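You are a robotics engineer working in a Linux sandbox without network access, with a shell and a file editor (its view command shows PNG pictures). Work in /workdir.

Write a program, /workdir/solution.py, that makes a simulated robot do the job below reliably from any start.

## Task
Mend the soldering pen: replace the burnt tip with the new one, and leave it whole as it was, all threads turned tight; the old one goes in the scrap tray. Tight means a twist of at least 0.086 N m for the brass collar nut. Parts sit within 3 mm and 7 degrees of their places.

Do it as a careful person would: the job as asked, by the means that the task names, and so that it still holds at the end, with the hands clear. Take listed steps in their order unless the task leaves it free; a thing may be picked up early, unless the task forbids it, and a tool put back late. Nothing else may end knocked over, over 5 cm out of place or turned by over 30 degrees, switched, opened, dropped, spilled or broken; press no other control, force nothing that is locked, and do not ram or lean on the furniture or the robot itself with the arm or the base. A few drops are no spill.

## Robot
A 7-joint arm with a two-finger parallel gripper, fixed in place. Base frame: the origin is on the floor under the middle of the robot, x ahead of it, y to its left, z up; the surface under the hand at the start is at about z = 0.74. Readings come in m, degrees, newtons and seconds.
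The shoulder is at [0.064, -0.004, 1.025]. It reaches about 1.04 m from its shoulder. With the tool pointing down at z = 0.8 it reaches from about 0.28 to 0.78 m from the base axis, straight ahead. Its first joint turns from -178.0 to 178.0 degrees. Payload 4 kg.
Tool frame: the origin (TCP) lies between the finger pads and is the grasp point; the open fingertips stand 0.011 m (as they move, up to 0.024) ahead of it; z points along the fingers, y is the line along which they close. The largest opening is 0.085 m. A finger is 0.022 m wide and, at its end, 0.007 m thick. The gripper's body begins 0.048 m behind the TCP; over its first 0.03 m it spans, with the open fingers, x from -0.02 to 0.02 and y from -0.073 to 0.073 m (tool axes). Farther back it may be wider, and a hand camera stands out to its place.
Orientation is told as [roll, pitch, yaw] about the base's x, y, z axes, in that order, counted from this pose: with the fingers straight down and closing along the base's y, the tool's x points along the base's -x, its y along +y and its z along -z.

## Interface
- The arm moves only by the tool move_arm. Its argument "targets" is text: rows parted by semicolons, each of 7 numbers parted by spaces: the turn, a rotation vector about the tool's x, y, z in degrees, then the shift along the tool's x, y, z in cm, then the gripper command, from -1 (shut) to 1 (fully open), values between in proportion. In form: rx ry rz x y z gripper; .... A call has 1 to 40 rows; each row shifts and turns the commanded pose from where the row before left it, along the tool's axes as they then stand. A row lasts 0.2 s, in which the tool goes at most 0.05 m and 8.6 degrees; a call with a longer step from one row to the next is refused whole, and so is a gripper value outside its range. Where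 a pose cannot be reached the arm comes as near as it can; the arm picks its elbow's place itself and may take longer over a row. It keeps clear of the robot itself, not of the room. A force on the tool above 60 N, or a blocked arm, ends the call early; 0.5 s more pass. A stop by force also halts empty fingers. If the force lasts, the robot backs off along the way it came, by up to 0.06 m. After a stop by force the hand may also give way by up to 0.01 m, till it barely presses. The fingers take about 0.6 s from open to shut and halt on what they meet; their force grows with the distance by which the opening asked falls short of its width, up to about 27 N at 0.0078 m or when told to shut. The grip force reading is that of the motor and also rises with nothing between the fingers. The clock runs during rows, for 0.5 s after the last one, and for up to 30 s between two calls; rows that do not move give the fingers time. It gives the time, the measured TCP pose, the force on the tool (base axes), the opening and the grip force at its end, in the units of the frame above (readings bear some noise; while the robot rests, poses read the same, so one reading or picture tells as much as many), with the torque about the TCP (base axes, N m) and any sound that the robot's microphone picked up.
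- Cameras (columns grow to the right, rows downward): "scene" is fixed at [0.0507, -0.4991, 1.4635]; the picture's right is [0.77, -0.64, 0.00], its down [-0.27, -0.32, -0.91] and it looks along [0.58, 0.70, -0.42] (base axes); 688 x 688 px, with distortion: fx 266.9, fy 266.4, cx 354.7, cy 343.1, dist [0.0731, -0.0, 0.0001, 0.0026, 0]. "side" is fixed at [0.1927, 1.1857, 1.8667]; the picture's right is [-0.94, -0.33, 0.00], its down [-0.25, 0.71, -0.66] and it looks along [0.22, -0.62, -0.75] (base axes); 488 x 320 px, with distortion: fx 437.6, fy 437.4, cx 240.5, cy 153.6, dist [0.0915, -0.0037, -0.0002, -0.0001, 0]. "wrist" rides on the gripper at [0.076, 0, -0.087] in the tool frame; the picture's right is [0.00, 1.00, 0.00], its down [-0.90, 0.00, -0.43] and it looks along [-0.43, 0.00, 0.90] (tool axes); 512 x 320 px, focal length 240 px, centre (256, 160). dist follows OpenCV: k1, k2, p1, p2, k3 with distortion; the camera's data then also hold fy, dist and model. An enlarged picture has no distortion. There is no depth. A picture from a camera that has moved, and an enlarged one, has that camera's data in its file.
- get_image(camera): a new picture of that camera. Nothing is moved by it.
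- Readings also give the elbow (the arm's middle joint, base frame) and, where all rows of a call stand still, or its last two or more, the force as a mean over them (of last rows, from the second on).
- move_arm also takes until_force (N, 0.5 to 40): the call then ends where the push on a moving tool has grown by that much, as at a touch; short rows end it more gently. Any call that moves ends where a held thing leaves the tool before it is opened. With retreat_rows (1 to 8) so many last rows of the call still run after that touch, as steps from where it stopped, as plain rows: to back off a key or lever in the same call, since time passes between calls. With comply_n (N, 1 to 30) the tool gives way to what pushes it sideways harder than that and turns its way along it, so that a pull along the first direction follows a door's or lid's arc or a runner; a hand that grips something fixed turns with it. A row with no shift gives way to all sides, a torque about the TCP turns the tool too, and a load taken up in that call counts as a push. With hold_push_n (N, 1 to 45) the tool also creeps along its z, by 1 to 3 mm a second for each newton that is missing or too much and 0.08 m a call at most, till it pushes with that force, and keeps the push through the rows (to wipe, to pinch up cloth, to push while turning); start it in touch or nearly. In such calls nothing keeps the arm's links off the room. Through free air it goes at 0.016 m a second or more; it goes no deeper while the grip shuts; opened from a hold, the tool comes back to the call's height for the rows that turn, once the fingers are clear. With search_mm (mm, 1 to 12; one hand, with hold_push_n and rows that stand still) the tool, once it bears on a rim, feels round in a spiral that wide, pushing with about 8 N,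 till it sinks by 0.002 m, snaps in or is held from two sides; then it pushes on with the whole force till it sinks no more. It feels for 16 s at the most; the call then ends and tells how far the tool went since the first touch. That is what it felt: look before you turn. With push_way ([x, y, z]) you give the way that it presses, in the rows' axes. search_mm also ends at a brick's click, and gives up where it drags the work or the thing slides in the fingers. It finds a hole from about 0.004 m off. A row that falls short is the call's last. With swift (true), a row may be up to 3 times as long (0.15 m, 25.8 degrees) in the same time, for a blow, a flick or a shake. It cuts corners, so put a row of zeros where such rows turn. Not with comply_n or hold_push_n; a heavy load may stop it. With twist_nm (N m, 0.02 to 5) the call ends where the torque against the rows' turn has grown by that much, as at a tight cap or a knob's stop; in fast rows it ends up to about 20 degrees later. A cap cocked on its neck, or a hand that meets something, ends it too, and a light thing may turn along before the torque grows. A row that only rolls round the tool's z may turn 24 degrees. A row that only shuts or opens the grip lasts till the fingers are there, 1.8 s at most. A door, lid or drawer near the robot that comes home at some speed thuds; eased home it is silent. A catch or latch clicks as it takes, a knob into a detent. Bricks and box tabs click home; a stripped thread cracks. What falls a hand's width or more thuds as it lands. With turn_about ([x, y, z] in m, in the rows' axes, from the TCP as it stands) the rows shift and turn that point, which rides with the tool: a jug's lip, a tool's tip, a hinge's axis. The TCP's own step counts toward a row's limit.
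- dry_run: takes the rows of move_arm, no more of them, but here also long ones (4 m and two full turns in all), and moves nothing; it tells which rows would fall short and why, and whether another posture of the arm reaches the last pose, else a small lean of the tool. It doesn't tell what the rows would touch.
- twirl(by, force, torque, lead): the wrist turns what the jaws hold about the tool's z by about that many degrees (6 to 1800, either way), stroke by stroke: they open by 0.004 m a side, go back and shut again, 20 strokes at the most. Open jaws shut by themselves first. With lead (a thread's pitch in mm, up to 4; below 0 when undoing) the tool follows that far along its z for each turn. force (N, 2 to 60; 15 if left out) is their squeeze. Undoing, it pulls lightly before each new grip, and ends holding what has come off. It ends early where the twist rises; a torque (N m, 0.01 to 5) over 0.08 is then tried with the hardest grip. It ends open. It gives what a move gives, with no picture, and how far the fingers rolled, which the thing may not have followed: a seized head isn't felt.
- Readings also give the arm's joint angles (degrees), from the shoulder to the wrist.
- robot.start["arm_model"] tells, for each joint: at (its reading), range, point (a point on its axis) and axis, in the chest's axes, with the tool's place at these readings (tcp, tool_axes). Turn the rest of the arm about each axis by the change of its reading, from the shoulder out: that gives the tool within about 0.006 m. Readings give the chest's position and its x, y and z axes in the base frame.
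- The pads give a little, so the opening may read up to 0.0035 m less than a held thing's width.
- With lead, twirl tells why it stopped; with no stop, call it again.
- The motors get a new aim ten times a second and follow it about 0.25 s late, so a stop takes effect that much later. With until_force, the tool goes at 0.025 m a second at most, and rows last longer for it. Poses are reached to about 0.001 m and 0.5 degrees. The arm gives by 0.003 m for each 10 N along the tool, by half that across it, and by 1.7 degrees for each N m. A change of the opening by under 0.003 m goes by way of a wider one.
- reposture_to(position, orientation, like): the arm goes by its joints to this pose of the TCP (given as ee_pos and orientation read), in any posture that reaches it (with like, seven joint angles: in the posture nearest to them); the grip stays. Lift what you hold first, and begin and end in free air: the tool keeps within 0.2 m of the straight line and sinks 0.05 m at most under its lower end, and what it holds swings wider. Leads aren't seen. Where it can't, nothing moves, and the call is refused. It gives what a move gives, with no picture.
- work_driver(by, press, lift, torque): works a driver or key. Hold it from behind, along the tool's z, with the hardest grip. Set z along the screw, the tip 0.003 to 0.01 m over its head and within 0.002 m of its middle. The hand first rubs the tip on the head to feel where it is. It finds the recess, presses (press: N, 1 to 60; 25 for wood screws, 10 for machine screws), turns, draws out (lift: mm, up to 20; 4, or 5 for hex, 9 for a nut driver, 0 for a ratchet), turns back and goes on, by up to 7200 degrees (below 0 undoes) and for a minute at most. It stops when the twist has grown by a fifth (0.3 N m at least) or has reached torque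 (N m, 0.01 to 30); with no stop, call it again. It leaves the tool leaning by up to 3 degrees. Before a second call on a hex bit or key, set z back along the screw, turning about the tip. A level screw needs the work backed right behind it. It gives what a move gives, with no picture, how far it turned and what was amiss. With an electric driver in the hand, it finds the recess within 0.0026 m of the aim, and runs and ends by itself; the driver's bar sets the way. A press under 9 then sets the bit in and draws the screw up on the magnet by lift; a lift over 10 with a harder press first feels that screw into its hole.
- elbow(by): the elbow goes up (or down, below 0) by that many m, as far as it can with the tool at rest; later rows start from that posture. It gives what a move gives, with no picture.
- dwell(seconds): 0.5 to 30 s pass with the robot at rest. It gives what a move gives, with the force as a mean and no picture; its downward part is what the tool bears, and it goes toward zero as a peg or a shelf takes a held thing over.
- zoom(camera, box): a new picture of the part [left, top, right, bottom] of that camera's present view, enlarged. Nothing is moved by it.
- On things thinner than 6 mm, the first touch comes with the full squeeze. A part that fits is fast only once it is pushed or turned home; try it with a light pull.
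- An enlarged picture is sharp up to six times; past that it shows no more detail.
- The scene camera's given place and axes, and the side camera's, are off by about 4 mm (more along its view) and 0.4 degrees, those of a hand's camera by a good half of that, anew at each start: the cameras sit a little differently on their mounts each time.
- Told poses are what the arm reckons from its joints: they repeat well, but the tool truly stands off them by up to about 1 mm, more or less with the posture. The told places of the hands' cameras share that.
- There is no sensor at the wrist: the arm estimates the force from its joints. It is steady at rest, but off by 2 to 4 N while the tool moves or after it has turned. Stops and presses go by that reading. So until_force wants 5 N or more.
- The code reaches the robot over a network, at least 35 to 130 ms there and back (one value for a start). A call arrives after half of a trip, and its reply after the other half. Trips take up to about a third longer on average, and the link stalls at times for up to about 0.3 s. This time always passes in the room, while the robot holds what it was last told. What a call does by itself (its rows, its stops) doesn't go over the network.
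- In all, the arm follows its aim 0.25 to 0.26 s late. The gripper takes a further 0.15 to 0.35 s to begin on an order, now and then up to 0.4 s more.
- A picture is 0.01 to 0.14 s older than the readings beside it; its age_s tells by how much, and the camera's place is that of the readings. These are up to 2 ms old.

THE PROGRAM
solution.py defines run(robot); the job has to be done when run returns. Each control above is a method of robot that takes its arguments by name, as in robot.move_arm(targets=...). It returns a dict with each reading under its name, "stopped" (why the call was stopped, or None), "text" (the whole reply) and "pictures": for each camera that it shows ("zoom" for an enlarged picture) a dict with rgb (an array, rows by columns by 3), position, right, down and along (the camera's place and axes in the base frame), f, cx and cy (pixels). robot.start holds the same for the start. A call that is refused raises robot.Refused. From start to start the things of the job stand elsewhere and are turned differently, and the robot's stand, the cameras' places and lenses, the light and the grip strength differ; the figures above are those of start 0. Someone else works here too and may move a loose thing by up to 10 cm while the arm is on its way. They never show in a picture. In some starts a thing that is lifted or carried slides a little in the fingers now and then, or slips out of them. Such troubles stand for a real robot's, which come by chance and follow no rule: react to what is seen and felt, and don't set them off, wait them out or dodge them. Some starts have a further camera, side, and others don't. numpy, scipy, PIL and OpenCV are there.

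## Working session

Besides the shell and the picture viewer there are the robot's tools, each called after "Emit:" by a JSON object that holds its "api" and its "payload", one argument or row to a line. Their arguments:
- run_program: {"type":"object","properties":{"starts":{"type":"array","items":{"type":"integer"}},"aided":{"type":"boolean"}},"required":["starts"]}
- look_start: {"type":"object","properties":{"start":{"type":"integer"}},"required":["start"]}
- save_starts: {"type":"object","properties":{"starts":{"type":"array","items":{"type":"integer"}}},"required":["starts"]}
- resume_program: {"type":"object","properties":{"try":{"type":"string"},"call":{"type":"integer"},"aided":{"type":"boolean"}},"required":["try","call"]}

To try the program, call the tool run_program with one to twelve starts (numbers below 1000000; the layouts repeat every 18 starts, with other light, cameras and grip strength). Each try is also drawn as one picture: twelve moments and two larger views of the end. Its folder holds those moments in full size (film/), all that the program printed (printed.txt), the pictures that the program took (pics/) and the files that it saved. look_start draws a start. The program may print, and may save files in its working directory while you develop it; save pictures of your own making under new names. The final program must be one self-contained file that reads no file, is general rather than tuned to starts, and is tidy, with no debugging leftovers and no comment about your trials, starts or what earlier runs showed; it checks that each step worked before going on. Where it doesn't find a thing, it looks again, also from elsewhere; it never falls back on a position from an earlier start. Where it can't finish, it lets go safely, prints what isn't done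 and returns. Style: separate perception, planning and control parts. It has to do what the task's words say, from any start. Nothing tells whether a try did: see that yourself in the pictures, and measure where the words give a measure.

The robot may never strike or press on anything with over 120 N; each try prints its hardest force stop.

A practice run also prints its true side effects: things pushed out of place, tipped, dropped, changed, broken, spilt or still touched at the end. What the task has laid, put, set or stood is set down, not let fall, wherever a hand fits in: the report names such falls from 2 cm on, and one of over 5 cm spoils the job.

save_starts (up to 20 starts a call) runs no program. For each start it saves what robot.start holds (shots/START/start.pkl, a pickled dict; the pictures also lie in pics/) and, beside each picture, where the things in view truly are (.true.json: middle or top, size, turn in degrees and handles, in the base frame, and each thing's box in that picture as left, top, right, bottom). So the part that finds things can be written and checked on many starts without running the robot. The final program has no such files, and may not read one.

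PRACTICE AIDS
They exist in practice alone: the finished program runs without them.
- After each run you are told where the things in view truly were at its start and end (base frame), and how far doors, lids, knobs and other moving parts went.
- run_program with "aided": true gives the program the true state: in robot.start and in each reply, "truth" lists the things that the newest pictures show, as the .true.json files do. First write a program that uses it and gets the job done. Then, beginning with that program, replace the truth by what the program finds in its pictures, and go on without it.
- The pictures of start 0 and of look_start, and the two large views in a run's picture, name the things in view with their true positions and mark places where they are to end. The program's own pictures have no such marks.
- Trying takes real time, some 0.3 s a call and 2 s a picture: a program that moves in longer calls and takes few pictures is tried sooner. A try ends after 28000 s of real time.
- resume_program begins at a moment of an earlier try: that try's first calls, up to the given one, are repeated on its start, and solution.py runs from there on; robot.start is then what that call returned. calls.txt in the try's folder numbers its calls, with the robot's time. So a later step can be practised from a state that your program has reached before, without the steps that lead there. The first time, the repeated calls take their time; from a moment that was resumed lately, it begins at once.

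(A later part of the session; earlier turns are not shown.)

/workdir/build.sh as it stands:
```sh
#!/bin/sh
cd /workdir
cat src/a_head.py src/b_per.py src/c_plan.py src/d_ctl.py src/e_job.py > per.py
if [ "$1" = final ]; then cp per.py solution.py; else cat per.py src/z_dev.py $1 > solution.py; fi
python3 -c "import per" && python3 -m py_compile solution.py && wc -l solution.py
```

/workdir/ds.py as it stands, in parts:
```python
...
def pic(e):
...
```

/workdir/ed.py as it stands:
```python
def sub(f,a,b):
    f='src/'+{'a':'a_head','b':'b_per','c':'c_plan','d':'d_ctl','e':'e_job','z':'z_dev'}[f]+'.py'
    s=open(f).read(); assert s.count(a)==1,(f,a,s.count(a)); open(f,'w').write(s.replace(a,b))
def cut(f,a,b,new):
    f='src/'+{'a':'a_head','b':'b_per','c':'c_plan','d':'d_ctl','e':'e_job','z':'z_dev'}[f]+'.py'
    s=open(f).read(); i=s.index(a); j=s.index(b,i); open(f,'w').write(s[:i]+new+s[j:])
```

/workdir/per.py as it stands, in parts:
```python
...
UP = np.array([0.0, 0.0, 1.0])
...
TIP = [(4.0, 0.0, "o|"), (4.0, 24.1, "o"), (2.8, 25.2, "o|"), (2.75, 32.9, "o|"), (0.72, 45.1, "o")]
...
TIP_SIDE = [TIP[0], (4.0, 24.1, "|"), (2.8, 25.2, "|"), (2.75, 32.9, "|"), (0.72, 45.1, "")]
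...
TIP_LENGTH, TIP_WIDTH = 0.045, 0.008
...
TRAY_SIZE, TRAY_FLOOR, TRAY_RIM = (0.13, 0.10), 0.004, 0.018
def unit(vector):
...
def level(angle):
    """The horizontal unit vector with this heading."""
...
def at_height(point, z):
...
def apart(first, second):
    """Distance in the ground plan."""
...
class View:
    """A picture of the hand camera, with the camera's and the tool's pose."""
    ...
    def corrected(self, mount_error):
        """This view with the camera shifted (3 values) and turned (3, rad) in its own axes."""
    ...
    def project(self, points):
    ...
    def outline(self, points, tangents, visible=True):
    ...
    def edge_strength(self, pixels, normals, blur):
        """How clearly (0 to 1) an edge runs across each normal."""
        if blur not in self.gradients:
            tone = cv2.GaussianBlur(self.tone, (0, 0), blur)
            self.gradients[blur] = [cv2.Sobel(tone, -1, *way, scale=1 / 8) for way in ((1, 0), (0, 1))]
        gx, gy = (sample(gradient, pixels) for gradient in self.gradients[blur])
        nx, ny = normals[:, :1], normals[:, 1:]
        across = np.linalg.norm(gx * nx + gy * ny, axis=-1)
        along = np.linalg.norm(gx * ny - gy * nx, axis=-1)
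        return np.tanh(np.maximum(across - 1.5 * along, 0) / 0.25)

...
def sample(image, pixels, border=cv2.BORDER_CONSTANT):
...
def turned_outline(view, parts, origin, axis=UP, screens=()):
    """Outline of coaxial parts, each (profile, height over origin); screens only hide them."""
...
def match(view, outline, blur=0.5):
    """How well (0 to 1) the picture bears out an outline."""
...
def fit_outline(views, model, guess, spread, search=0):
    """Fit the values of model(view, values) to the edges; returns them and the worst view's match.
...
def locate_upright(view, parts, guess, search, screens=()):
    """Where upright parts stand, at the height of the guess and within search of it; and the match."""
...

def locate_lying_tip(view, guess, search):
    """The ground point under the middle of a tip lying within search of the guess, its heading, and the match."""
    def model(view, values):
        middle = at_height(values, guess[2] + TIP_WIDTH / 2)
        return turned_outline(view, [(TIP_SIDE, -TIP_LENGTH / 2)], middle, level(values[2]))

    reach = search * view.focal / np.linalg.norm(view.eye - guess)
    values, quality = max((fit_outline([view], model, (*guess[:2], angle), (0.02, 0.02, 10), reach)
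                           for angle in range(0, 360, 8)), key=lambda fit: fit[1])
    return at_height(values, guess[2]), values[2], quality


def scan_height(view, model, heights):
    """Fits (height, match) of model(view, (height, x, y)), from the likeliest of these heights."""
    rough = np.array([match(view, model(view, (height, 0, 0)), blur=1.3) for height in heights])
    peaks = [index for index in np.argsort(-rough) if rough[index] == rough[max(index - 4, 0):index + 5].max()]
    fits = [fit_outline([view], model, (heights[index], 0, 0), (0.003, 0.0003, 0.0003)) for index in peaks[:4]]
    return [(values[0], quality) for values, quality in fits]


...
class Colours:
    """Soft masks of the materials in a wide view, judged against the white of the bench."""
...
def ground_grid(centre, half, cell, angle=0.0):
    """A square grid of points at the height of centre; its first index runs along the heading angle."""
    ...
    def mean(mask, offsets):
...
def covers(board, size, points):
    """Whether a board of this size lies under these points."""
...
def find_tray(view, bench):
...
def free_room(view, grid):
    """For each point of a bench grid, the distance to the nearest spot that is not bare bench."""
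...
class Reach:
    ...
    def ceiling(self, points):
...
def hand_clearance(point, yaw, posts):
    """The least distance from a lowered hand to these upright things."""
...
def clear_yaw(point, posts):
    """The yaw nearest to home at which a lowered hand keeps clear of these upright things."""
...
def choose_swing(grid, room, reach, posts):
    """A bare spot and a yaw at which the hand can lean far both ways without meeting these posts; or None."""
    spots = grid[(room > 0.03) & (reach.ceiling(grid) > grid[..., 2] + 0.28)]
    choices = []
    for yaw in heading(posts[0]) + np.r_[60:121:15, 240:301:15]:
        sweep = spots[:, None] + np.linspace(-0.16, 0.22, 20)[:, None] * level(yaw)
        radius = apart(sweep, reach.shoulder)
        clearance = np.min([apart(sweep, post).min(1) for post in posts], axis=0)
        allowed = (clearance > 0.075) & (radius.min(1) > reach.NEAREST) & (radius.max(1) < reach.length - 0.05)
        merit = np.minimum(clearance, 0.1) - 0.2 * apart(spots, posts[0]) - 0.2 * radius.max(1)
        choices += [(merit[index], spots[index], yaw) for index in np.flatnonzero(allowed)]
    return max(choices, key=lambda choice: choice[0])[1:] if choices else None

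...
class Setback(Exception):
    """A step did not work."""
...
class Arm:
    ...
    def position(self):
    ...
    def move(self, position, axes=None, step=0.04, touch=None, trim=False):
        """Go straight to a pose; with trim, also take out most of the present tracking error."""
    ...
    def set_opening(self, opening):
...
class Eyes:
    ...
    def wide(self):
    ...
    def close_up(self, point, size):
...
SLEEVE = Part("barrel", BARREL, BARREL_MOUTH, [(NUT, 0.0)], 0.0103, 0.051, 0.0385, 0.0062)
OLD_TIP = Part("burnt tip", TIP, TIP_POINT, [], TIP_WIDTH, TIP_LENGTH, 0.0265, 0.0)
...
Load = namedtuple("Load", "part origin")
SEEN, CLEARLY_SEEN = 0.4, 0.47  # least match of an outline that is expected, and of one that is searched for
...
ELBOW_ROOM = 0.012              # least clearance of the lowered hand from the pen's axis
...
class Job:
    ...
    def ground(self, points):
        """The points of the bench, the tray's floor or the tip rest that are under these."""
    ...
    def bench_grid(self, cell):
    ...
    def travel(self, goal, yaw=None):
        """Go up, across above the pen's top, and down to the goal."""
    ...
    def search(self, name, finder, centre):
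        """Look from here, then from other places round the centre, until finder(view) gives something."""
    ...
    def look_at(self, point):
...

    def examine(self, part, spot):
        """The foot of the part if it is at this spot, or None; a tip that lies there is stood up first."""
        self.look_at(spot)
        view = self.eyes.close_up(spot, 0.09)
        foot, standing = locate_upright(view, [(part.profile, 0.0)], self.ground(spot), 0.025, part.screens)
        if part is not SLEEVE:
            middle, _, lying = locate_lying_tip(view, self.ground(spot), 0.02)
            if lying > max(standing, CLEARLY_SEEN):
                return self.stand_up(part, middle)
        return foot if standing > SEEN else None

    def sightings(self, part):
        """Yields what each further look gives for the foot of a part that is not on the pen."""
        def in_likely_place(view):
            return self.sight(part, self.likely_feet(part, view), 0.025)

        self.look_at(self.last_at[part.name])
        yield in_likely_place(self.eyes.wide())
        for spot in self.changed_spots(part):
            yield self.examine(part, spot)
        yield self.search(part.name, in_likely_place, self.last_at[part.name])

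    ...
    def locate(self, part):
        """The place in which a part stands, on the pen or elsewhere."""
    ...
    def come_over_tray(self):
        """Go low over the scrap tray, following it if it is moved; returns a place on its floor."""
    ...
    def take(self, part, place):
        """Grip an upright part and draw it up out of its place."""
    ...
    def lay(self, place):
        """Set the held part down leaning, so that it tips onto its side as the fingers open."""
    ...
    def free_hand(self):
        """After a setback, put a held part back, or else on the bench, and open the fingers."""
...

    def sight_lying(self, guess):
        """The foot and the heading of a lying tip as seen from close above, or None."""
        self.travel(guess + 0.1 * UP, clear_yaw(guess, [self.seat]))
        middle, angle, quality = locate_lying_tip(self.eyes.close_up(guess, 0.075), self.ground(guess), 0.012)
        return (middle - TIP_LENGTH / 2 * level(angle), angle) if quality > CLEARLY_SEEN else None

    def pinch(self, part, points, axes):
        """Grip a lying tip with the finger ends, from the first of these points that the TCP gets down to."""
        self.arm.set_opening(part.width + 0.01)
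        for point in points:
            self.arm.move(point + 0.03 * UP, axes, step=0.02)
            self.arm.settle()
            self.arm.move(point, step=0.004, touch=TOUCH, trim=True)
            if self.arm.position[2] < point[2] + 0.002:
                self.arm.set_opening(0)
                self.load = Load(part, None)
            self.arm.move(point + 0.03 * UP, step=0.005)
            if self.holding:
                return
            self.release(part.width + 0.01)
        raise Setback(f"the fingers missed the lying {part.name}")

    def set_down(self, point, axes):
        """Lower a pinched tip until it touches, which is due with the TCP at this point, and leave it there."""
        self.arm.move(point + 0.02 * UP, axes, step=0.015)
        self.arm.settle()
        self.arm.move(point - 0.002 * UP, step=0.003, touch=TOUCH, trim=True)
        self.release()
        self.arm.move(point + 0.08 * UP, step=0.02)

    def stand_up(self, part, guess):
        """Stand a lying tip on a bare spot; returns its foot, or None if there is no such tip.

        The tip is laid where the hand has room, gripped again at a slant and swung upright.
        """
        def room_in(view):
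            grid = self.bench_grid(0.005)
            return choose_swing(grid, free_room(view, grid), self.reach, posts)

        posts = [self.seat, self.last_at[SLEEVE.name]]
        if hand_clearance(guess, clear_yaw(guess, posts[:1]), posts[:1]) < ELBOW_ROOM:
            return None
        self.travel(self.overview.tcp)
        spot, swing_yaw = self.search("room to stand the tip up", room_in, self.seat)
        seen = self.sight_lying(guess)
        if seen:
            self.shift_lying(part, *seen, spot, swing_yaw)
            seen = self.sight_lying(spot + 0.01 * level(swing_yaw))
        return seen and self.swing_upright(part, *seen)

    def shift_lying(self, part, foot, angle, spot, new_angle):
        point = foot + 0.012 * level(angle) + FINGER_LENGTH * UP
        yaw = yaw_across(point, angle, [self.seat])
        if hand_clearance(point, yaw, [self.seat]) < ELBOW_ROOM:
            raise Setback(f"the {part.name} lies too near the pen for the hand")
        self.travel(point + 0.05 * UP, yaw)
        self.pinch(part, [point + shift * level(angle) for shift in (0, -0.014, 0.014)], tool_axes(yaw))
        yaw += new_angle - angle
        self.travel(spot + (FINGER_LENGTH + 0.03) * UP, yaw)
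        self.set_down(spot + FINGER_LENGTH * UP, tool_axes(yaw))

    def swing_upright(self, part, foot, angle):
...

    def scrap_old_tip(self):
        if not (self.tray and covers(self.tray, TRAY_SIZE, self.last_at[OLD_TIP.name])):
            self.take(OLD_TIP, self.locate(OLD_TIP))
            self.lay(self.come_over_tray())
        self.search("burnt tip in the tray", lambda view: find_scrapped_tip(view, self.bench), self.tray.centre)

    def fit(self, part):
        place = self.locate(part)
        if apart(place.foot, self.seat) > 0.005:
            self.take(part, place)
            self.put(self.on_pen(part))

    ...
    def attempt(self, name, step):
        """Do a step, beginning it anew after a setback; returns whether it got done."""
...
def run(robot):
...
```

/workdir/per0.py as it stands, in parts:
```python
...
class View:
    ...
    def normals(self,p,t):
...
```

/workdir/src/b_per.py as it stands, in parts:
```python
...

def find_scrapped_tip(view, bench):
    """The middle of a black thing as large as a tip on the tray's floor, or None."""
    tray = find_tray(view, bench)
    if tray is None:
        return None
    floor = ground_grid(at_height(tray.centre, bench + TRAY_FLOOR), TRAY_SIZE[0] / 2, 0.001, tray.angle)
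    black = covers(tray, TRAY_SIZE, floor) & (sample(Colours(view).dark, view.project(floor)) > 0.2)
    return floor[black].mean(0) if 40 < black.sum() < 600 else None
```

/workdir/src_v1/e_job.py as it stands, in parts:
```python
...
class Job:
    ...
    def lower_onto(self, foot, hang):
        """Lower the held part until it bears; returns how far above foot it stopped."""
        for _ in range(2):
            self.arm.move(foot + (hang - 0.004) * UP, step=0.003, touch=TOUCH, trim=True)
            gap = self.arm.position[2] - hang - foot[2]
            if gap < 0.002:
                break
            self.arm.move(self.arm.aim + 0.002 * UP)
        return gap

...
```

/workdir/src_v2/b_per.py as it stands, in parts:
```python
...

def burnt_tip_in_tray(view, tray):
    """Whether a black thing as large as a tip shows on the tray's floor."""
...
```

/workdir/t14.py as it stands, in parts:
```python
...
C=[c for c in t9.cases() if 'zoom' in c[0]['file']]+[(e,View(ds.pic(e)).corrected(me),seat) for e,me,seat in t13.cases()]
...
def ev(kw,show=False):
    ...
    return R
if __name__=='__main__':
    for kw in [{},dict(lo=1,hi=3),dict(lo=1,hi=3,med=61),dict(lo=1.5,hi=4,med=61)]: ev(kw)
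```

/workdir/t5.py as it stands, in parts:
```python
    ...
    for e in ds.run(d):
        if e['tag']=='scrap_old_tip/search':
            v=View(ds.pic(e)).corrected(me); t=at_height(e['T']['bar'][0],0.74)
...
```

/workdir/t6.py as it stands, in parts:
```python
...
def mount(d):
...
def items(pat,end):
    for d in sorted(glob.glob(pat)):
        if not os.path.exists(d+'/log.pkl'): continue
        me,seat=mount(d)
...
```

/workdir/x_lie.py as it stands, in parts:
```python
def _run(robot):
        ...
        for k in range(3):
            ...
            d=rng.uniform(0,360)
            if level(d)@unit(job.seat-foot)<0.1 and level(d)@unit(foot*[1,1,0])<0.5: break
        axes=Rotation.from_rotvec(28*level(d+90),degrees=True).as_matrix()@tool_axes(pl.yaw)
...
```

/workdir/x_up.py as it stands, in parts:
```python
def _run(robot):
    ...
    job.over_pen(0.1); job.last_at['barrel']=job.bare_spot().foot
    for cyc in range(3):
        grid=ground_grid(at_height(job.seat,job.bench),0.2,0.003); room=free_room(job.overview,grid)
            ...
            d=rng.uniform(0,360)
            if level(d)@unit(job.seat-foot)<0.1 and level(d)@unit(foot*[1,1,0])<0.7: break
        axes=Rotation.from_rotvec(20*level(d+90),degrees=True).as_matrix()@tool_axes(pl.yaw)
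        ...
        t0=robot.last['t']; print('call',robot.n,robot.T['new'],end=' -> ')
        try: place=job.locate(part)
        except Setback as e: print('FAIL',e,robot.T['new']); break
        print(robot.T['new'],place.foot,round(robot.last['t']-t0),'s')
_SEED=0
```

```bash
cd /workdir && cp -r src src_v4 && cat > e1.py <<'E'
from ed import sub,cut
cut('b','def locate_lying_tip','def scan_height','''def flank_pattern(profile, cell):
    """A filter that answers to the flanks of a lying part with no more edges beside them."""
    radii, heights, _ = zip(*profile)
    along, across = 1000 * cell * np.mgrid[-80:81, -18:19]
    beyond = abs(across) - np.interp(along + heights[-1] / 2, heights, radii, left=-9, right=-9)
    flanks, beside = np.exp(-0.5 * (beyond / 0.2) ** 2), beyond > 0.6
    return flanks / flanks.sum() - beside / beside.sum()


def locate_lying_tip(view, guess, search):
    """The ground point under the middle of a tip lying within search of the guess, its heading, and the match."""
    def model(view, values):
        return turned_outline(view, [(TIP_SIDE, -TIP_LENGTH / 2)], at_height(values, middle[2]), level(values[2]))

    def best_at(angle):
        grid = ground_grid(middle, search + 0.025, 0.0003, angle)
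        edges = view.edge_strength(view.project(grid), view.outline(middle[None], level(angle)).normals, 0.5)
        score = cv2.filter2D(edges, -1, flank_pattern(TIP, 0.0003)) * (apart(grid, middle) < search)
        return score.max(), *grid[np.unravel_index(score.argmax(), score.shape)][:2], angle

    middle = guess + TIP_WIDTH / 2 * UP
    score, *rough = max(map(best_at, range(0, 360, 3)))
    values, quality = fit_outline([view], model, rough, (0.001, 0.001, 2))
    return at_height(values, guess[2]), values[2], (score + quality) / 2


''')
sub('c','''    spots = grid[(room > 0.03) & (reach.ceiling(grid) > grid[..., 2] + 0.28)]
    choices = []''','''    usable = (room > 0.035) & (reach.ceiling(grid) > grid[..., 2] + 0.28)
    spots, roominess, choices = grid[usable], np.minimum(room[usable], 0.06), []''')
sub('c',"merit = np.minimum(clearance, 0.1) - 0.2","merit = roominess + np.minimum(clearance, 0.1) - 0.2")
cut('e','    def examine(self','    def sightings','''    def examine(self, part, spot):
        """Yields where the part's foot may be if it is at this spot; a tip that lies there is stood up first."""
        self.look_at(spot)
        view = self.eyes.close_up(spot, 0.09)
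        foot, standing = locate_upright(view, [(part.profile, 0.0)], self.ground(spot), 0.025, part.screens)
        middle, _, lying = locate_lying_tip(view, self.ground(spot), 0.022)
        if standing > SEEN and (part is SLEEVE or standing > lying):
            yield foot
        if lying > SEEN and part is not SLEEVE:
            yield self.stand_up(part, middle)

''')
sub('e','yield self.examine(part, spot)','yield from self.examine(part, spot)')
sub('e','''angle) if quality > CLEARLY_SEEN else None''','''angle) if quality > SEEN else None''')
cut('e','''            if self.arm.position[2] < point[2] + 0.002:''','    def set_down','''            if self.arm.position[2] < point[2] + 0.002:
                self.arm.set_opening(0)
                break
        if not part.width / 2 < self.arm.width < part.width + 0.001:
            raise Setback(f"the fingers missed the lying {part.name}")
        self.load = Load(part, None)
        self.arm.move(self.arm.aim + 0.03 * UP, step=0.005)

''')
cut('e','    def stand_up','    def shift_lying','''    def stand_up(self, part, guess):
        """Stand a lying tip on a bare spot; returns its foot, or None if that does not work.

        The tip is laid where the hand has room, gripped again at a slant and swung upright.
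        """
        def room_in(view):
            grid = self.bench_grid(0.005)
            return choose_swing(grid, free_room(view, grid), self.reach, [self.seat, self.last_at[SLEEVE.name]])

        try:
            self.travel(self.overview.tcp)
            spot, swing_yaw = self.search("room to stand the tip up", room_in, self.seat)
            self.shift_lying(part, *self.sight_lying(guess), spot, swing_yaw)
            return self.swing_upright(part, *self.sight_lying(spot + 0.01 * level(swing_yaw)))
        except Setback as setback:
            print(f"Setback while trying to stand the {part.name} up: {setback}.")
            self.free_hand()
            return None

''')
cut('e','    def sight_lying','    def pinch','''    def sight_lying(self, guess):
        """The foot and the heading of a lying tip as seen from close above."""
        self.come_beside_pen(guess + 0.1 * UP, clear_yaw(guess, [self.seat]))
        middle, angle, quality = locate_lying_tip(self.eyes.close_up(guess, 0.075), self.ground(guess), 0.015)
        if quality < SEEN:
            raise Setback("no tip is seen lying there")
        return middle - TIP_LENGTH / 2 * level(angle), angle

    def come_beside_pen(self, point, yaw):
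        if hand_clearance(point, yaw, [self.seat]) < ELBOW_ROOM:
            raise Setback("the pen leaves the hand no room there")
        self.travel(point, yaw)

''')
sub('e','''        if hand_clearance(point, yaw, [self.seat]) < ELBOW_ROOM:
            raise Setback(f"the {part.name} lies too near the pen for the hand")
        self.travel(point + 0.05 * UP, yaw)
''','''        self.come_beside_pen(point + 0.05 * UP, yaw)
''')
sub('b','''nx, ny = normals[:, :1], normals[:, 1:]''','''nx, ny = normals[:, :1], normals[:, 1:]''')
E
python3 e1.py; ./build.sh x_up.py; cat > t16.py <<'E'
import t14
from t14 import *
def loc(view,guess,search):
    m,a,q=locate_lying_tip(view,guess,search); v=[*m[:2],a]
    st=locate_upright(view,[(TIP,0.0)],guess,0.025)[1]
    return v,q,st,v,st,None
t14.loc=loc
if __name__=='__main__':
    t=time.time(); R=ev({}); print(time.time()-t,len(R))
    ims=[]
    for r in R:
        if r[1] in('newL','oldL'):
            e,v,_=C[r[0]]; p=np.array(e['T'][r[1][:3]][0]); m,a,q=locate_lying_tip(v,p-0.004*UP+[.005,-.005,0],0.015)
            im=v.rgb.astype(np.uint8).copy(); u=v.project(np.array([m+0.004*UP+s*level(a) for s in(-0.0225,0.0225)])).astype(int)
            cv2.circle(im,tuple(map(int,u[0])),5,(0,0,255),2); cv2.circle(im,tuple(map(int,u[1])),5,(0,255,0),2)
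            c=u.mean(0); im=cv2.getRectSubPix(im,(240,240),(float(c[0]),float(c[1]))); im=cv2.resize(im,(128,128),interpolation=cv2.INTER_AREA); cv2.putText(im,f'{q:.2f}',(2,12),0,0.4,(255,0,255)); ims.append(im)
    while len(ims)%11: ims.append(0*ims[0])
    from PIL import Image
    Image.fromarray(np.vstack([np.hstack(ims[i:i+11]) for i in range(0,len(ims),11)])).save('m.png')
E
time python3 t16.py
```

```text
1378 solution.py
{}
  barL 7 q [0.36 0.41 0.45 0.49 0.49] margin [-0.07  0.01  0.08  0.21  0.23] edge [0.26 0.28 0.34 0.46 0.5 ] 
       e [11.78 15.58 16.37] [ 8.46 16.46 16.8 ] ref [11.78 15.58 16.37] [ 8.46 16.46 16.8 ]
  barU 54 q [0.16 0.18 0.25 0.3  0.37] edge [0.2  0.22 0.35 0.49 0.54]
  newL 63 q [0.36 0.42 0.55 0.7  0.79] margin [0.06 0.15 0.27 0.44 0.52] edge [0.14 0.17 0.25 0.42 0.46] 
       e [2.23 3.97 5.41] [0.79 3.21 6.89] ref [2.23 3.97 5.41] [0.79 3.21 6.89]
  newU 23 q [0.1  0.11 0.29 0.36 0.49] edge [0.36 0.55 0.66 0.78 0.84]
  none 38 q [0.05 0.12 0.33 0.44 0.49] edge [0.02 0.07 0.18 0.33 0.4 ]
  oldL 12 q [0.46 0.5  0.69 0.79 0.86] margin [0.07 0.19 0.37 0.62 0.66] edge [0.11 0.13 0.29 0.42 0.49] 
       e [1.23 6.34 9.07] [ 0.37 25.27 29.17] ref [1.23 6.34 9.07] [ 0.37 25.27 29.17]
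  oldU 6 q [0.31 0.33 0.38 0.47 0.49] edge [0.66 0.67 0.75 0.78 0.78]
240.8904573917389 203
real	6m27.645s
user	9m48.067s
sys	0m20.540s
```

View /workdir/m.png

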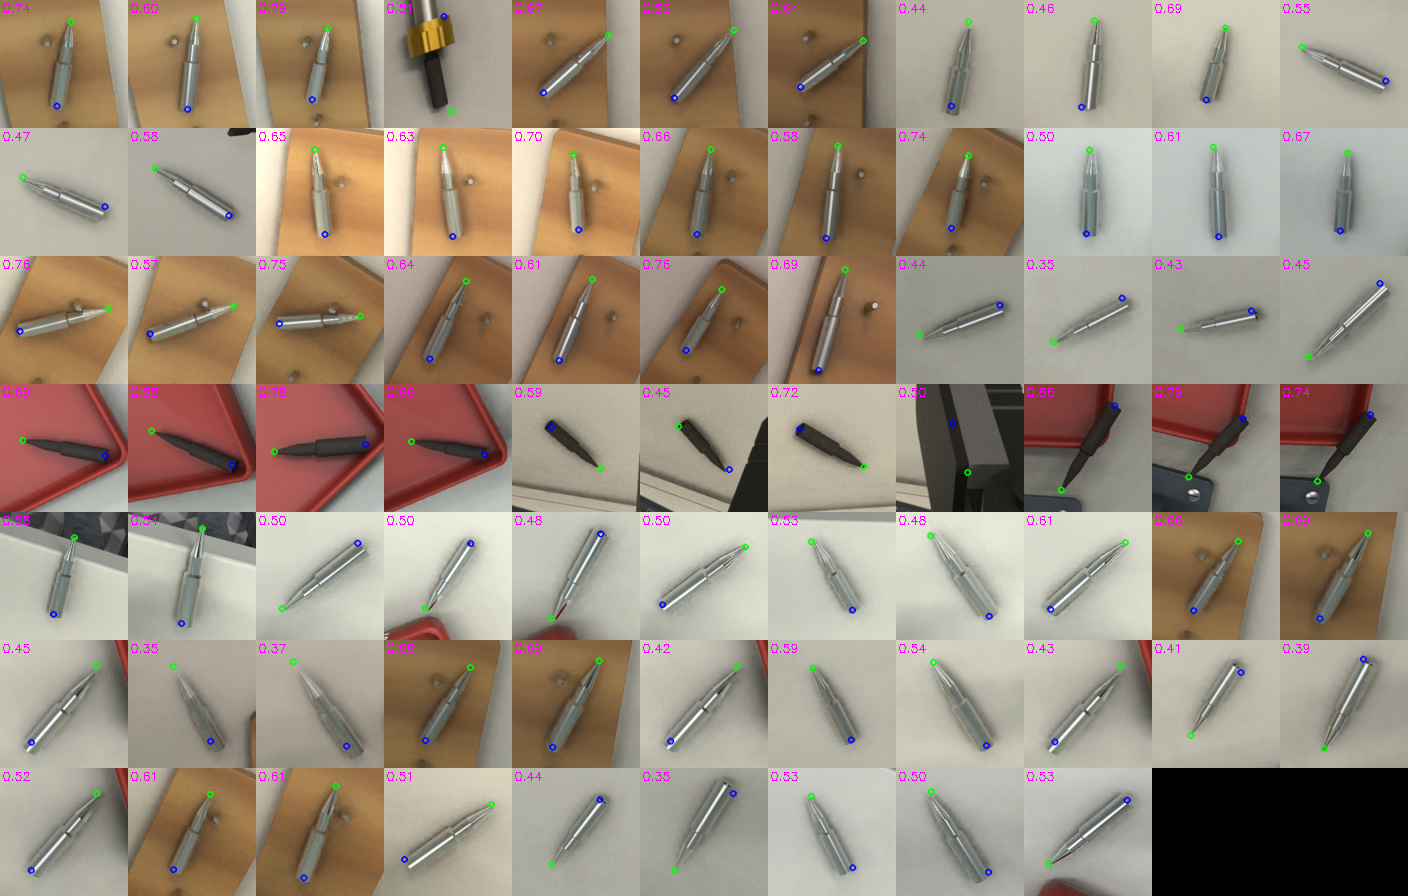

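```bash
cd /workdir && cat > t17.py <<'E'
from t14 import *
L=[]
for e,v,seat in C:
    p,yaw,tilt=e['T']['new']; p=np.array(p)
    if tilt>80 and p[2]<0.76 and np.linalg.norm(v.project(p)-[256,160])<90: L.append((v,p,yaw))
def pat(n=80,m=18,sm=0.2,gap=0.6,inner=0,ends=0,w=1):
    radii, heights, _ = zip(*TIP)
    along, across = 0.3 * np.mgrid[-n:n+1, -m:m+1]
    beyond = abs(across) - np.interp(along + heights[-1] / 2, heights, radii, left=-9, right=-9)
    flanks, beside = np.exp(-0.5 * (beyond / sm) ** 2)+inner*(beyond<0), (beyond > gap)*(1+ends*(beyond>8))
    return flanks / flanks.sum() - w*beside / beside.sum()
KW=[{},dict(n=93),dict(n=93,ends=2),dict(n=93,inner=0.05),dict(n=93,inner=0.1),dict(n=93,inner=0.2),dict(n=93,inner=0.1,m=24),dict(n=93,inner=0.1,gap=1.2,m=22),dict(n=93,inner=0.1,sm=0.3),dict(n=93,inner=0.1,w=0.6)]
P=[pat(**k) for k in KW]
def one(i):
    cv2.setNumThreads(1)
    view,p,yaw=L[i]; middle=p+[*np.random.default_rng(i).uniform(-.005,.005,2),0]
    def model(view, values):
        return turned_outline(view, [(TIP_SIDE, -TIP_LENGTH / 2)], at_height(values, middle[2]), level(values[2]))
    F=[[] for _ in P]
    for angle in np.r_[-13:14:3,167:194:3]+yaw-90:
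        grid = ground_grid(middle, 0.012 + 0.028, 0.0003, angle)
        edges = view.edge_strength(view.project(grid), view.outline(middle[None], level(angle)).normals, 0.5)
        for f,k in zip(F,P):
            score = cv2.filter2D(edges, -1, k) * (apart(grid, middle) < 0.012)
            f.append((score.max(), *grid[np.unravel_index(score.argmax(), score.shape)][:2], angle))
    out=[]
    for f in F:
        s,*r=max(f); mg=s-max(x[0] for x in f if abs(x[3]-r[2])>90)
        v,q=fit_outline([view], model, r, (0.003, 0.003, 3))
        er=lambda r:[1e3*(at_height(r,p[2])-p)@level(r[2]+t) for t in(0,90)]+[(r[2]-yaw)%180-90]
        out.append([s,mg,q,*er(r),*er(v)])
    return out
if __name__=='__main__':
    with Pool(2) as Q: A=np.array(Q.map(one,range(len(L))))
    for j,k in enumerate(KW):
        a=A[:,j]; lo=lambda x:np.percentile(x,[0,10,50]).round(2); hi=lambda x:np.percentile(abs(x),[50,90,100]).round(1)
        print(k,'s',lo(a[:,0]),'mg',lo(a[:,1]),'q',lo(a[:,2]),'\n    bias',a[:,3].mean().round(1),*[hi(a[:,c]) for c in(3,4,5)],'| ref',a[:,6].mean().round(1),*[hi(a[:,c]) for c in(6,7,8)])
E
time python3 t17.py
```

```text
{} s [0.29 0.33 0.45] mg [0.   0.04 0.13] q [0.36 0.47 0.65] 
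    bias -0.4 [1.  2.7 3.2] [1.  3.7 4.8] [1. 4. 7.] | ref -0.2 [0.8 2.5 3.1] [1.  3.9 4.8] [0.8 3.9 6.8]
{'n': 93} s [0.38 0.42 0.51] mg [0.01 0.06 0.13] q [0.4  0.5  0.67] 
    bias -0.6 [1.1 2.3 3.4] [1.  3.3 4.8] [1. 4. 7.] | ref -0.4 [0.8 2.3 3.2] [1.  3.2 4.9] [0.7 3.6 6.6]
{'n': 93, 'ends': 2} s [0.46 0.49 0.6 ] mg [0.02 0.04 0.12] q [0.43 0.52 0.69] 
    bias -0.9 [1.  2.5 3.2] [1.1 3.3 4.1] [1. 2. 7.] | ref -0.4 [0.8 2.2 2.7] [1.  3.2 4. ] [0.7 3.1 6.6]
{'n': 93, 'inner': 0.05} s [0.31 0.4  0.51] mg [0.   0.05 0.11] q [0.43 0.48 0.66] 
    bias -0.6 [0.9 2.5 3.3] [1.  3.7 4.8] [1. 4. 5.] | ref -0.3 [0.8 2.3 2.9] [1.  3.9 4.9] [0.8 3.6 5.7]
{'n': 93, 'inner': 0.1} s [0.28 0.39 0.51] mg [0.   0.04 0.11] q [0.29 0.47 0.66] 
    bias -0.4 [1.  2.5 3.3] [1.  3.9 4.8] [1.  3.6 4. ] | ref -0.1 [0.9 2.4 3.1] [1.  4.1 4.9] [0.8 3.6 5.3]
{'n': 93, 'inner': 0.2} s [0.28 0.39 0.51] mg [0.   0.02 0.1 ] q [0.26 0.47 0.66] 
    bias -0.2 [1.  2.7 3.3] [1.  3.9 5.3] [1. 4. 5.] | ref -0.1 [0.9 2.5 3.1] [1.  4.3 5.6] [0.8 3.8 5.3]
{'n': 93, 'inner': 0.1, 'm': 24} s [0.3 0.4 0.5] mg [0.   0.04 0.09] q [0.3  0.46 0.67] 
    bias -0.4 [1.1 2.6 3.2] [1.3 3.8 4.8] [1.  3.6 5. ] | ref -0.2 [0.8 2.4 3.1] [1.3 4.  4.9] [1.  3.4 5.7]
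{'n': 93, 'inner': 0.1, 'gap': 1.2, 'm': 22} s [0.32 0.43 0.54] mg [0.   0.05 0.11] q [0.3  0.47 0.66] 
    bias -0.4 [1.  2.6 3.2] [1.3 3.7 4.8] [1. 2. 5.] | ref -0.2 [0.8 2.3 2.9] [1.3 3.7 4.9] [1.  3.2 5.7]
{'n': 93, 'inner': 0.1, 'sm': 0.3} s [0.29 0.39 0.5 ] mg [0.   0.05 0.11] q [0.4  0.47 0.66] 
    bias -0.5 [0.8 2.4 3.3] [1.  3.6 4.8] [1. 4. 7.] | ref -0.3 [0.8 2.3 2.9] [1.  3.9 4.9] [0.8 3.9 6.8]
{'n': 93, 'inner': 0.1, 'w': 0.6} s [0.36 0.47 0.59] mg [0.01 0.04 0.09] q [0.47 0.49 0.66] 
    bias -0.6 [1.  2.4 3.3] [1.  3.6 4.8] [1. 2. 4.] | ref -0.3 [0.8 2.3 2.9] [1.  3.9 4.9] [0.8 3.4 5.3]
real	0m53.693s
user	1m39.493s
sys	0m1.651s
```

```bash
cd /workdir && cat > e2.py <<'E'
from ed import sub,cut
sub('b','np.mgrid[-80:81, -18:19]','np.mgrid[-93:94, -18:19]')
sub('b','** 2), beyond > 0.6','** 2), (beyond > 0.6) + 2.0 * (beyond > 8)')
sub('b','no more edges beside them.','no more edges beside them or past its ends.')
sub('b','rough, (0.001, 0.001, 2))','rough, (0.003, 0.003, 3))')
E
python3 e2.py; ./build.sh x_up.py; cat > t18.py <<'E'
from t6 import *
for pat in('runs/02[345]_*','runs/01[5-9]_*','runs/02[01]_*'):
  for d in sorted(glob.glob(pat)):
    if not os.path.exists(d+'/log.pkl'): continue
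    try:
        me,seat=mount(d); L=[e for e in ds.run(d) if e['tag']=='scrap_old_tip/search']
    except Exception as x: continue
    for e in L[:1]:
        v=View(ds.pic(e)).corrected(me); bench=seat[2]-0.16
        tray=find_tray(v,bench)
        if tray is None: print(d[5:],'NOTRAY'); continue
        floor = ground_grid(at_height(tray.centre, bench + TRAY_FLOOR), TRAY_SIZE[0] / 2, 0.001, tray.angle)
        black = covers(tray, TRAY_SIZE, floor) & (sample(Colours(v).dark, v.project(floor)) > 0.2)
        near=apart(floor,np.array(e['T']['old'][0]))<0.03 if 'old' in e['T'] else 1
        print(d[5:].replace('_start',':'),(black&near).sum(),(black&~near).sum(),round(tray.score,2),len(L),end=' | ')
E
python3 t18.py
```

```text
1378 solution.py
023:100 192 0 0.94 1 | 023:101 172 0 0.95 1 | 023:102 182 0 0.94 1 | 023:103 160 0 0.94 1 | 023:104 143 0 0.94 1 | 023:105 165 0 0.94 1 | 023:106 206 0 0.95 1 | 023:107 158 0 0.94 1 | 023:25 153 0 0.94 1 | 023:30 154 0 0.94 1 | 023:37 187 0 0.94 1 | 023:43 149 0 0.94 1 | 024:10 167 0 0.94 1 | 024:11 0 0 0.96 3 | 024:12 0 0 0.96 3 | 024:13 188 0 0.95 1 | 024:14 172 0 0.94 1 | 024:15 170 0 0.94 1 | 024:3 175 0 0.95 1 | 024:4 184 0 0.94 1 | 024:5 158 0 0.93 1 | 024:8 137 0 0.93 1 | 024:9 179 0 0.94 1 | 025:200 155 0 0.94 1 | 025:201 164 0 0.95 1 | 025:202 164 0 0.95 1 | 025:203 162 0 0.95 1 | 025:204 172 0 0.94 1 | 025:205 154 0 0.94 1 | 025:206 178 0 0.94 1 | 025:207 146 0 0.93 1 | 025:208 142 0 0.94 1 | 025:209 195 0 0.95 1 | 025:210 177 0 0.95 1 | 025:211 183 0 0.94 1 | 016:0 0 0 0.96 1 | 016:1 0 0 0.95 1 | 016:10 0 0 0.95 1 | 016:11 0 0 0.95 1 | 016:12 0 0 0.95 1 | 016:13 0 0 0.95 1 | 016:17 0 0 0.95 1 | 016:2 0 0 0.95 1 | 016:3 0 0 0.95 1 | 016:7 0 1 0.94 1 | 016:9 0 0 0.94 1 | 019:14 0 0 0.95 1 | 019:15 0 3 0.95 1 | 019:16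 0 0 0.95 1 | 019:18 0 0 0.96 1 | 019:19 0 0 0.95 1 | 019:20 0 0 0.95 1 | 019:21 0 0 0.94 1 | 019:23 0 0 0.96 1 | 019:24 0 0 0.95 1 | 019:26 0 0 0.94 1 | 019:31 0 0 0.95 1 | 019:4 0 0 0.94 1 | 020:16 183 0 0.95 1 | 020:21 151 0 0.94 1 | 020:27 174 0 0.95 1 | 020:28 176 0 0.94 1 | 020:29 179 0 0.94 1 | 020:30 153 0 0.94 1 | 020:35 155 0 0.94 1 | 020:36 137 0 0.95 1 | 020:42 186 0 0.94 1 | 020:43 140 0 0.94 1 | 
```

```bash
cd /workdir && cat > e3.py <<'E'
from ed import sub,cut
s=open('src/b_per.py').read(); i=s.index('def find_scrapped_tip')
open('src/b_per.py','w').write(s[:i]+'''def burnt_tip_in_tray(view, bench):
    """Whether a view from above the tray shows a black thing as large as a tip on its floor."""
    tray = find_tray(view, bench)
    if tray is None:
        return False
    floor = ground_grid(at_height(tray.centre, bench + TRAY_FLOOR), TRAY_SIZE[0] / 2, 0.001, tray.angle)
    black = covers(tray, TRAY_SIZE, floor) & (sample(Colours(view).dark, view.project(floor)) > 0.2)
    return 80 < black.sum() < 600


''')
cut('e','    def scrap_old_tip','    def fit(self','''    def scrap_old_tip(self):
        if apart(self.last_at[OLD_TIP.name], self.seat) > 0.03:
            self.come_over_tray()
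            if burnt_tip_in_tray(self.eyes.wide(), self.bench):
                return
        self.take(OLD_TIP, self.locate(OLD_TIP))
        self.lay(self.come_over_tray())
        if not burnt_tip_in_tray(self.eyes.wide(), self.bench):
            raise Setback("the burnt tip is not seen in the tray")

''')
sub('z','find_scrapped_tip','burnt_tip_in_tray')
E
python3 e3.py; sed -i 's/^_SEED=0/_SEED=1/' x_up.py; python3 - <<'E'
s=open('/workdir/x_up.py').read()
s=s.replace('''        try: place=job.locate(part)
        except Setback as e: print('FAIL',e,robot.T['new']); break
''','''        got=[]
        if not job.attempt('locate',lambda:got.append(job.locate(part))): print('FAIL',robot.T['new']); break
        place=got[0]
''').replace("unit(foot*[1,1,0])<0.7","unit(foot*[1,1,0])<0.5").replace('range(3)','range(2)')
open('/workdir/x_up.py','w').write(s+'ATTEMPTS=2\n')
E
./build.sh x_up.py
```

```text
1384 solution.py
```

Emit:
{"api": "run_program", "payload": {
  "starts": [43,44,47,48,49,50,54,55],
  "aided": true
}}

```text
start 43: the program ran to its end; ended at 185 s after 138 calls; force stops 0; side effects: none; picture: runs/030_start43/film.png
truly, at the start (base frame, m): new tip middle [0.452, 0.327, 0.772], turned -87.0 degrees; steel barrel middle [0.55, 0.25, 0.902], turned -90.0 degrees; brass collar nut middle [0.55, 0.25, 0.875], turned -90.0 degrees; scrap top [0.535, 0.078, 0.744], turned -97.0 degrees
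truly, at the end (base frame, m): new tip middle [0.4, 0.202, 0.744], turned 87.0 degrees; steel barrel middle [0.55, 0.25, 0.902], turned -90.0 degrees; brass collar nut middle [0.55, 0.25, 0.875], turned -90.0 degrees; scrap top [0.535, 0.078, 0.744], turned -97.0 degrees; yellow patch plug middle [0.385, -0.076, 0.746], turned 0.0 degrees
call 51 ([0.381, 0.119, 0.744], -76.0, 90) -> Setback while trying to stand the new tip up: the fingers missed the lying new tip.
Setback while trying to locate: the arm did not get there (out of reach, approached as far as the arm can).
Setback while trying to locate: the arm did not get there (out of reach, approached as far as the arm can).
FAIL ([0.4, 0.202, 0.744], 87.0, 90)
end t 185.4 calls 138

start 44: the program ran to its end; ended at 317 s after 239 calls; force stops 0; side effects: none; picture: runs/030_start44/film.png
truly, at the start (base frame, m): new tip middle [0.38, 0.578, 0.772], turned -111.0 degrees; steel barrel middle [0.5, 0.4, 0.902], turned -90.0 degrees; brass collar nut middle [0.5, 0.4, 0.875], turned -90.0 degrees; scrap top [0.494, 0.228, 0.744], turned -75.0 degrees
truly, at the end (base frame, m): new tip middle [0.313, 0.167, 0.744], turned -172.0 degrees; steel barrel middle [0.5, 0.4, 0.902], turned -90.0 degrees; brass collar nut middle [0.5, 0.4, 0.875], turned -90.0 degrees; scrap top [0.494, 0.228, 0.744], turned -75.0 degrees
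call 51 ([0.355, 0.315, 0.744], 58.0, 90) -> Setback while trying to stand the new tip up: the fingers missed the lying new tip.
Setback while trying to locate: the new tip was not found.
Setback while trying to locate: the new tip was not found.
FAIL ([0.313, 0.167, 0.744], -172.0, 90)
end t 316.9 calls 239

start 47: the program ran to its end; ended at 259 s after 222 calls; force stops 0; side effects: none; picture: runs/030_start47/film.png
truly, at the start (base frame, m): new tip middle [0.441, 0.479, 0.772], turned -100.0 degrees; steel barrel middle [0.6, 0.35, 0.902], turned -90.0 degrees; brass collar nut middle [0.6, 0.35, 0.875], turned -90.0 degrees; scrap top [0.584, 0.224, 0.744], turned -127.0 degrees
truly, at the end (base frame, m): new tip middle [0.495, 0.288, 0.744], turned -69.0 degrees; steel barrel middle [0.6, 0.35, 0.902], turned -90.0 degrees; brass collar nut middle [0.6, 0.35, 0.875], turned -90.0 degrees; scrap top [0.584, 0.224, 0.744], turned -127.0 degrees; yellow patch plug middle [0.435, 0.024, 0.746], turned 0.0 degrees; scrap tray middle [0.584, 0.224, 0.749], turned -127.0 degrees; blue patch plug middle [0.482, 0.034, 0.746], turned 0.0 degrees; wooden tip rest middle [0.51, 0.466, 0.751], turned -100.0 degrees
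call 51 ([0.495, 0.288, 0.744], -69.0, 90) -> Setback while trying to stand the new tip up: the pen leaves the hand no room there.
Setback while trying to locate: the new tip was not found.
Setback while trying to stand the new tip up: the pen leaves the hand no room there.
Setback while trying to locate: the new tip was not found.
FAIL ([0.495, 0.288, 0.744], -69.0, 90)
end t 259.1 calls 222

start 48: the program ran to its end; ended at 262 s after 204 calls; force stops 0; side effects: none; picture: runs/030_start48/film.png
truly, at the start (base frame, m): new tip middle [0.396, 0.461, 0.772], turned -87.0 degrees; steel barrel middle [0.45, 0.3, 0.902], turned -90.0 degrees; brass collar nut middle [0.45, 0.3, 0.875], turned -90.0 degrees; burnt tip middle [0.45, 0.3, 0.922], turned -90.0 degrees; scrap top [0.439, 0.167, 0.744], turned -68.0 degrees; scrap tray middle [0.439, 0.167, 0.749], turned -68.0 degrees; blue patch plug middle [0.332, -0.016, 0.746], turned 0.0 degrees; red patch plug middle [0.426, -0.013, 0.746], turned 0.0 degrees
truly, at the end (base frame, m): new tip middle [0.346, 0.225, 0.744], turned -72.0 degrees; steel barrel middle [0.45, 0.3, 0.902], turned -90.0 degrees; brass collar nut middle [0.45, 0.3, 0.875], turned -90.0 degrees; scrap top [0.439, 0.167, 0.744], turned -68.0 degrees; red patch plug middle [0.426, -0.013, 0.746], turned 0.0 degrees; scrap tray middle [0.439, 0.167, 0.749], turned -68.0 degrees; black patch plug middle [0.473, -0.163, 0.746], turned 0.0 degrees; blue patch plug middle [0.332, -0.016, 0.746], turned 0.0 degrees; red patch lead middle [0.426, -0.185, 0.743]; white patch plug middle [0.379, -0.166, 0.744], turned 0.0 degrees; yellow patch plug middle [0.285, -0.026, 0.746], turned 0.0 degrees; tip leaflet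 middle [0.709, 0.261, 0.873], turned -97.0 degrees; blue patch lead middle [0.332, -0.185, 0.743]; wiring chart middle [0.799, -0.26, 0.873], turned -90.0 degrees; black patch lead middle [0.473, -0.335, 0.743]; yellow patch lead middle [0.285, -0.26, 0.742]
call 51 ([0.346, 0.225, 0.744], -72.0, 90) -> Setback while trying to stand the new tip up: the pen leaves the hand no room there.
Setback while trying to locate: the new tip was not found where the hand can take it.
Setback while trying to stand the new tip up: the pen leaves the hand no room there.
Setback while trying to locate: the new tip was not found where the hand can take it.
FAIL ([0.346, 0.225, 0.744], -72.0, 90)
end t 261.6 calls 204

start 49: the program ran to its end; ended at 336 s after 188 calls; force stops 0; side effects: none; picture: runs/030_start49/film.png
truly, at the start (base frame, m): new tip middle [0.326, 0.449, 0.772], turned -97.0 degrees; steel barrel middle [0.45, 0.3, 0.902], turned -90.0 degrees; brass collar nut middle [0.45, 0.3, 0.875], turned -90.0 degrees; burnt tip middle [0.45, 0.3, 0.922], turned -90.0 degrees; scrap top [0.352, 0.212, 0.744], turned -78.0 degrees; blue patch plug middle [0.332, -0.016, 0.746], turned 0.0 degrees; red patch plug middle [0.426, -0.013, 0.746], turned 0.0 degrees; scrap tray middle [0.352, 0.212, 0.749], turned -78.0 degrees; yellow patch plug middle [0.285, -0.026, 0.746], turned 0.0 degrees
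truly, at the end (base frame, m): new tip middle [0.302, 0.298, 0.762], turned -71.0 degrees; steel barrel middle [0.45, 0.3, 0.902], turned -90.0 degrees; brass collar nut middle [0.45, 0.3, 0.875], turned -90.0 degrees; scrap top [0.352, 0.212, 0.744], turned -78.0 degrees; scrap tray middle [0.352, 0.212, 0.749], turned -78.0 degrees; wooden tip rest middle [0.395, 0.44, 0.751], turned -97.0 degrees; blue patch plug middle [0.332, -0.016, 0.746], turned 0.0 degrees; yellow patch plug middle [0.285, -0.026, 0.746], turned 0.0 degrees; red patch plug middle [0.426, -0.013, 0.746], turned 0.0 degrees; tip leaflet middle [0.752, 0.247, 0.873], turned -106.0 degrees
call 50 ([0.327, 0.365, 0.744], -67.0, 90) -> ([0.302, 0.292, 0.762], -106.0, 0) [0.3021 0.2918 0.7397] 117 s
call 129 ([0.377, 0.206, 0.748], 53.0, 90) -> ([0.302, 0.298, 0.762], -71.0, 0) [0.3023 0.2977 0.7397] 115 s
end t 336.4 calls 188

start 50: the program ran to its end; ended at 315 s after 185 calls; force stops 0; side effects: none; picture: runs/030_start50/film.png
truly, at the start (base frame, m): new tip middle [0.429, 0.544, 0.772], turned -103.0 degrees; steel barrel middle [0.55, 0.4, 0.902], turned -90.0 degrees; brass collar nut middle [0.55, 0.4, 0.875], turned -90.0 degrees; scrap top [0.466, 0.292, 0.744], turned -124.0 degrees
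truly, at the end (base frame, m): new tip middle [0.411, 0.195, 0.762], turned 92.0 degrees; steel barrel middle [0.55, 0.4, 0.902], turned -90.0 degrees; brass collar nut middle [0.55, 0.4, 0.875], turned -90.0 degrees; scrap top [0.466, 0.292, 0.744], turned -124.0 degrees; blue patch plug middle [0.432, 0.084, 0.746], turned 0.0 degrees; scrap tray middle [0.466, 0.292, 0.749], turned -124.0 degrees; yellow patch plug middle [0.385, 0.074, 0.746], turned 0.0 degrees; red patch plug middle [0.526, 0.087, 0.746], turned 0.0 degrees; white patch plug middle [0.479, -0.066, 0.744], turned 0.0 degrees; blue patch lead middle [0.432, -0.085, 0.743]; red patch lead middle [0.526, -0.085, 0.743]; black patch plug middle [0.573, -0.063, 0.746], turned 0.0 degrees; wooden tip rest middle [0.499, 0.524, 0.751], turned -103.0 degrees; yellow patch lead middle [0.385, -0.16, 0.742]; tip leaflet middle [0.773, 0.37, 0.873], turned -96.0 degrees; white patch lead middle [0.479, -0.235, 0.742]
call 50 ([0.438, 0.525, 0.754], -65.0, 90) -> ([0.411, 0.195, 0.762], -14.0, 0) [0.4112 0.1953 0.7398] 105 s
call 127 ([0.438, 0.527, 0.754], -72.0, 90) -> ([0.411, 0.195, 0.762], 92.0, 0) [0.4115 0.1946 0.7398] 108 s
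end t 315.3 calls 185

start 54: the program crashed; ended at 66 s after 42 calls; force stops 0; side effects: it rack is still touched; it tip is still touched; picture: runs/030_start54/film.png
truly, at the start (base frame, m): new tip middle [0.461, 0.588, 0.772], turned -84.0 degrees; steel barrel middle [0.5, 0.45, 0.902], turned -90.0 degrees; brass collar nut middle [0.5, 0.45, 0.875], turned -90.0 degrees; burnt tip middle [0.5, 0.45, 0.922], turned -90.0 degrees; scrap top [0.395, 0.442, 0.744], turned -178.0 degrees
truly, at the end (base frame, m): new tip middle [0.467, 0.594, 0.772], turned -87.0 degrees; steel barrel middle [0.5, 0.45, 0.902], turned -90.0 degrees; brass collar nut middle [0.5, 0.45, 0.875], turned -90.0 degrees; scrap top [0.395, 0.442, 0.744], turned -178.0 degrees; wooden tip rest middle [0.537, 0.6, 0.751], turned -85.0 degrees; scrap tray middle [0.395, 0.442, 0.749], turned -178.0 degrees; blue staff t-shirt middle [0.46, 0.936, 0.784], its own corners (two of the hem, then the upper outer ends) [[0.472, 0.866, 0.741], [0.468, 1.077, 0.749], [0.522, 0.99, 0.741], [0.511, 0.951, 0.741]], the middle of its top edge [0.533, 1.006, 0.741], 14% lying open; tip leaflet middle [0.814, 0.39, 0.873], turned -99.0 degrees
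Traceback (most recent call last):
  File "solution.py", line 1354, in run
    try: _run(spy); print('end t',spy.last['t'],'calls',spy.n)
         ~~~~^^^^^
  File "solution.py", line 1369, in _run
    pl=Place(foot,0.03,clear_yaw(foot,[job.seat])); job.bring(pl); hang=job.hang()
                                                    ~~~~~~~~~^^^^
  File "solution.py", line 1323, in g
    r=f(s,*a,**k)
  File "solution.py", line 959, in bring
    raise Setback(f"the {self.load.part.name} slid down in the fingers")
<run_path>.Setback: the new tip slid down in the fingers

start 55: the program ran to its end; ended at 331 s after 184 calls; force stops 0; side effects: none; picture: runs/030_start55/film.png
truly, at the start (base frame, m): new tip middle [0.308, 0.626, 0.772], turned -100.0 degrees; steel barrel middle [0.45, 0.45, 0.902], turned -90.0 degrees; brass collar nut middle [0.45, 0.45, 0.875], turned -90.0 degrees; burnt tip middle [0.45, 0.45, 0.922], turned -90.0 degrees; scrap top [0.416, 0.284, 0.744], turned -115.0 degrees; yellow patch plug middle [0.285, 0.124, 0.746], turned 0.0 degrees; scrap tray middle [0.416, 0.284, 0.749], turned -115.0 degrees; blue patch plug middle [0.332, 0.134, 0.746], turned 0.0 degrees
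truly, at the end (base frame, m): new tip middle [0.319, 0.369, 0.762], turned 163.0 degrees; steel barrel middle [0.45, 0.45, 0.902], turned -90.0 degrees; brass collar nut middle [0.45, 0.45, 0.875], turned -90.0 degrees; burnt tip middle [0.45, 0.45, 0.922], turned -90.0 degrees; scrap top [0.416, 0.284, 0.744], turned -115.0 degrees; scrap tray middle [0.416, 0.284, 0.749], turned -115.0 degrees; blue patch plug middle [0.332, 0.134, 0.746], turned 0.0 degrees; yellow patch plug middle [0.285, 0.124, 0.746], turned 0.0 degrees; wooden tip rest middle [0.377, 0.613, 0.751], turned -100.0 degrees; red patch plug middle [0.426, 0.137, 0.746], turned 0.0 degrees; tip leaflet middle [0.711, 0.438, 0.873], turned -93.0 degrees; white patch plug middle [0.379, -0.016, 0.744], turned 0.0 degrees; blue patch lead middle [0.332, -0.035, 0.743]; black patch plug middle [0.473, -0.013, 0.746], turned 0.0 degrees; red patch lead middle [0.426, -0.035, 0.743]
call 51 ([0.524, 0.278, 0.744], -77.0, 90) -> ([0.325, 0.369, 0.762], -39.0, 0) [0.3241 0.3696 0.7405] 116 s
call 127 ([0.257, 0.447, 0.744], -110.0, 90) -> ([0.319, 0.369, 0.762], 163.0, 0) [0.3186 0.3691 0.7405] 108 s
end t 330.9 calls 184
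```

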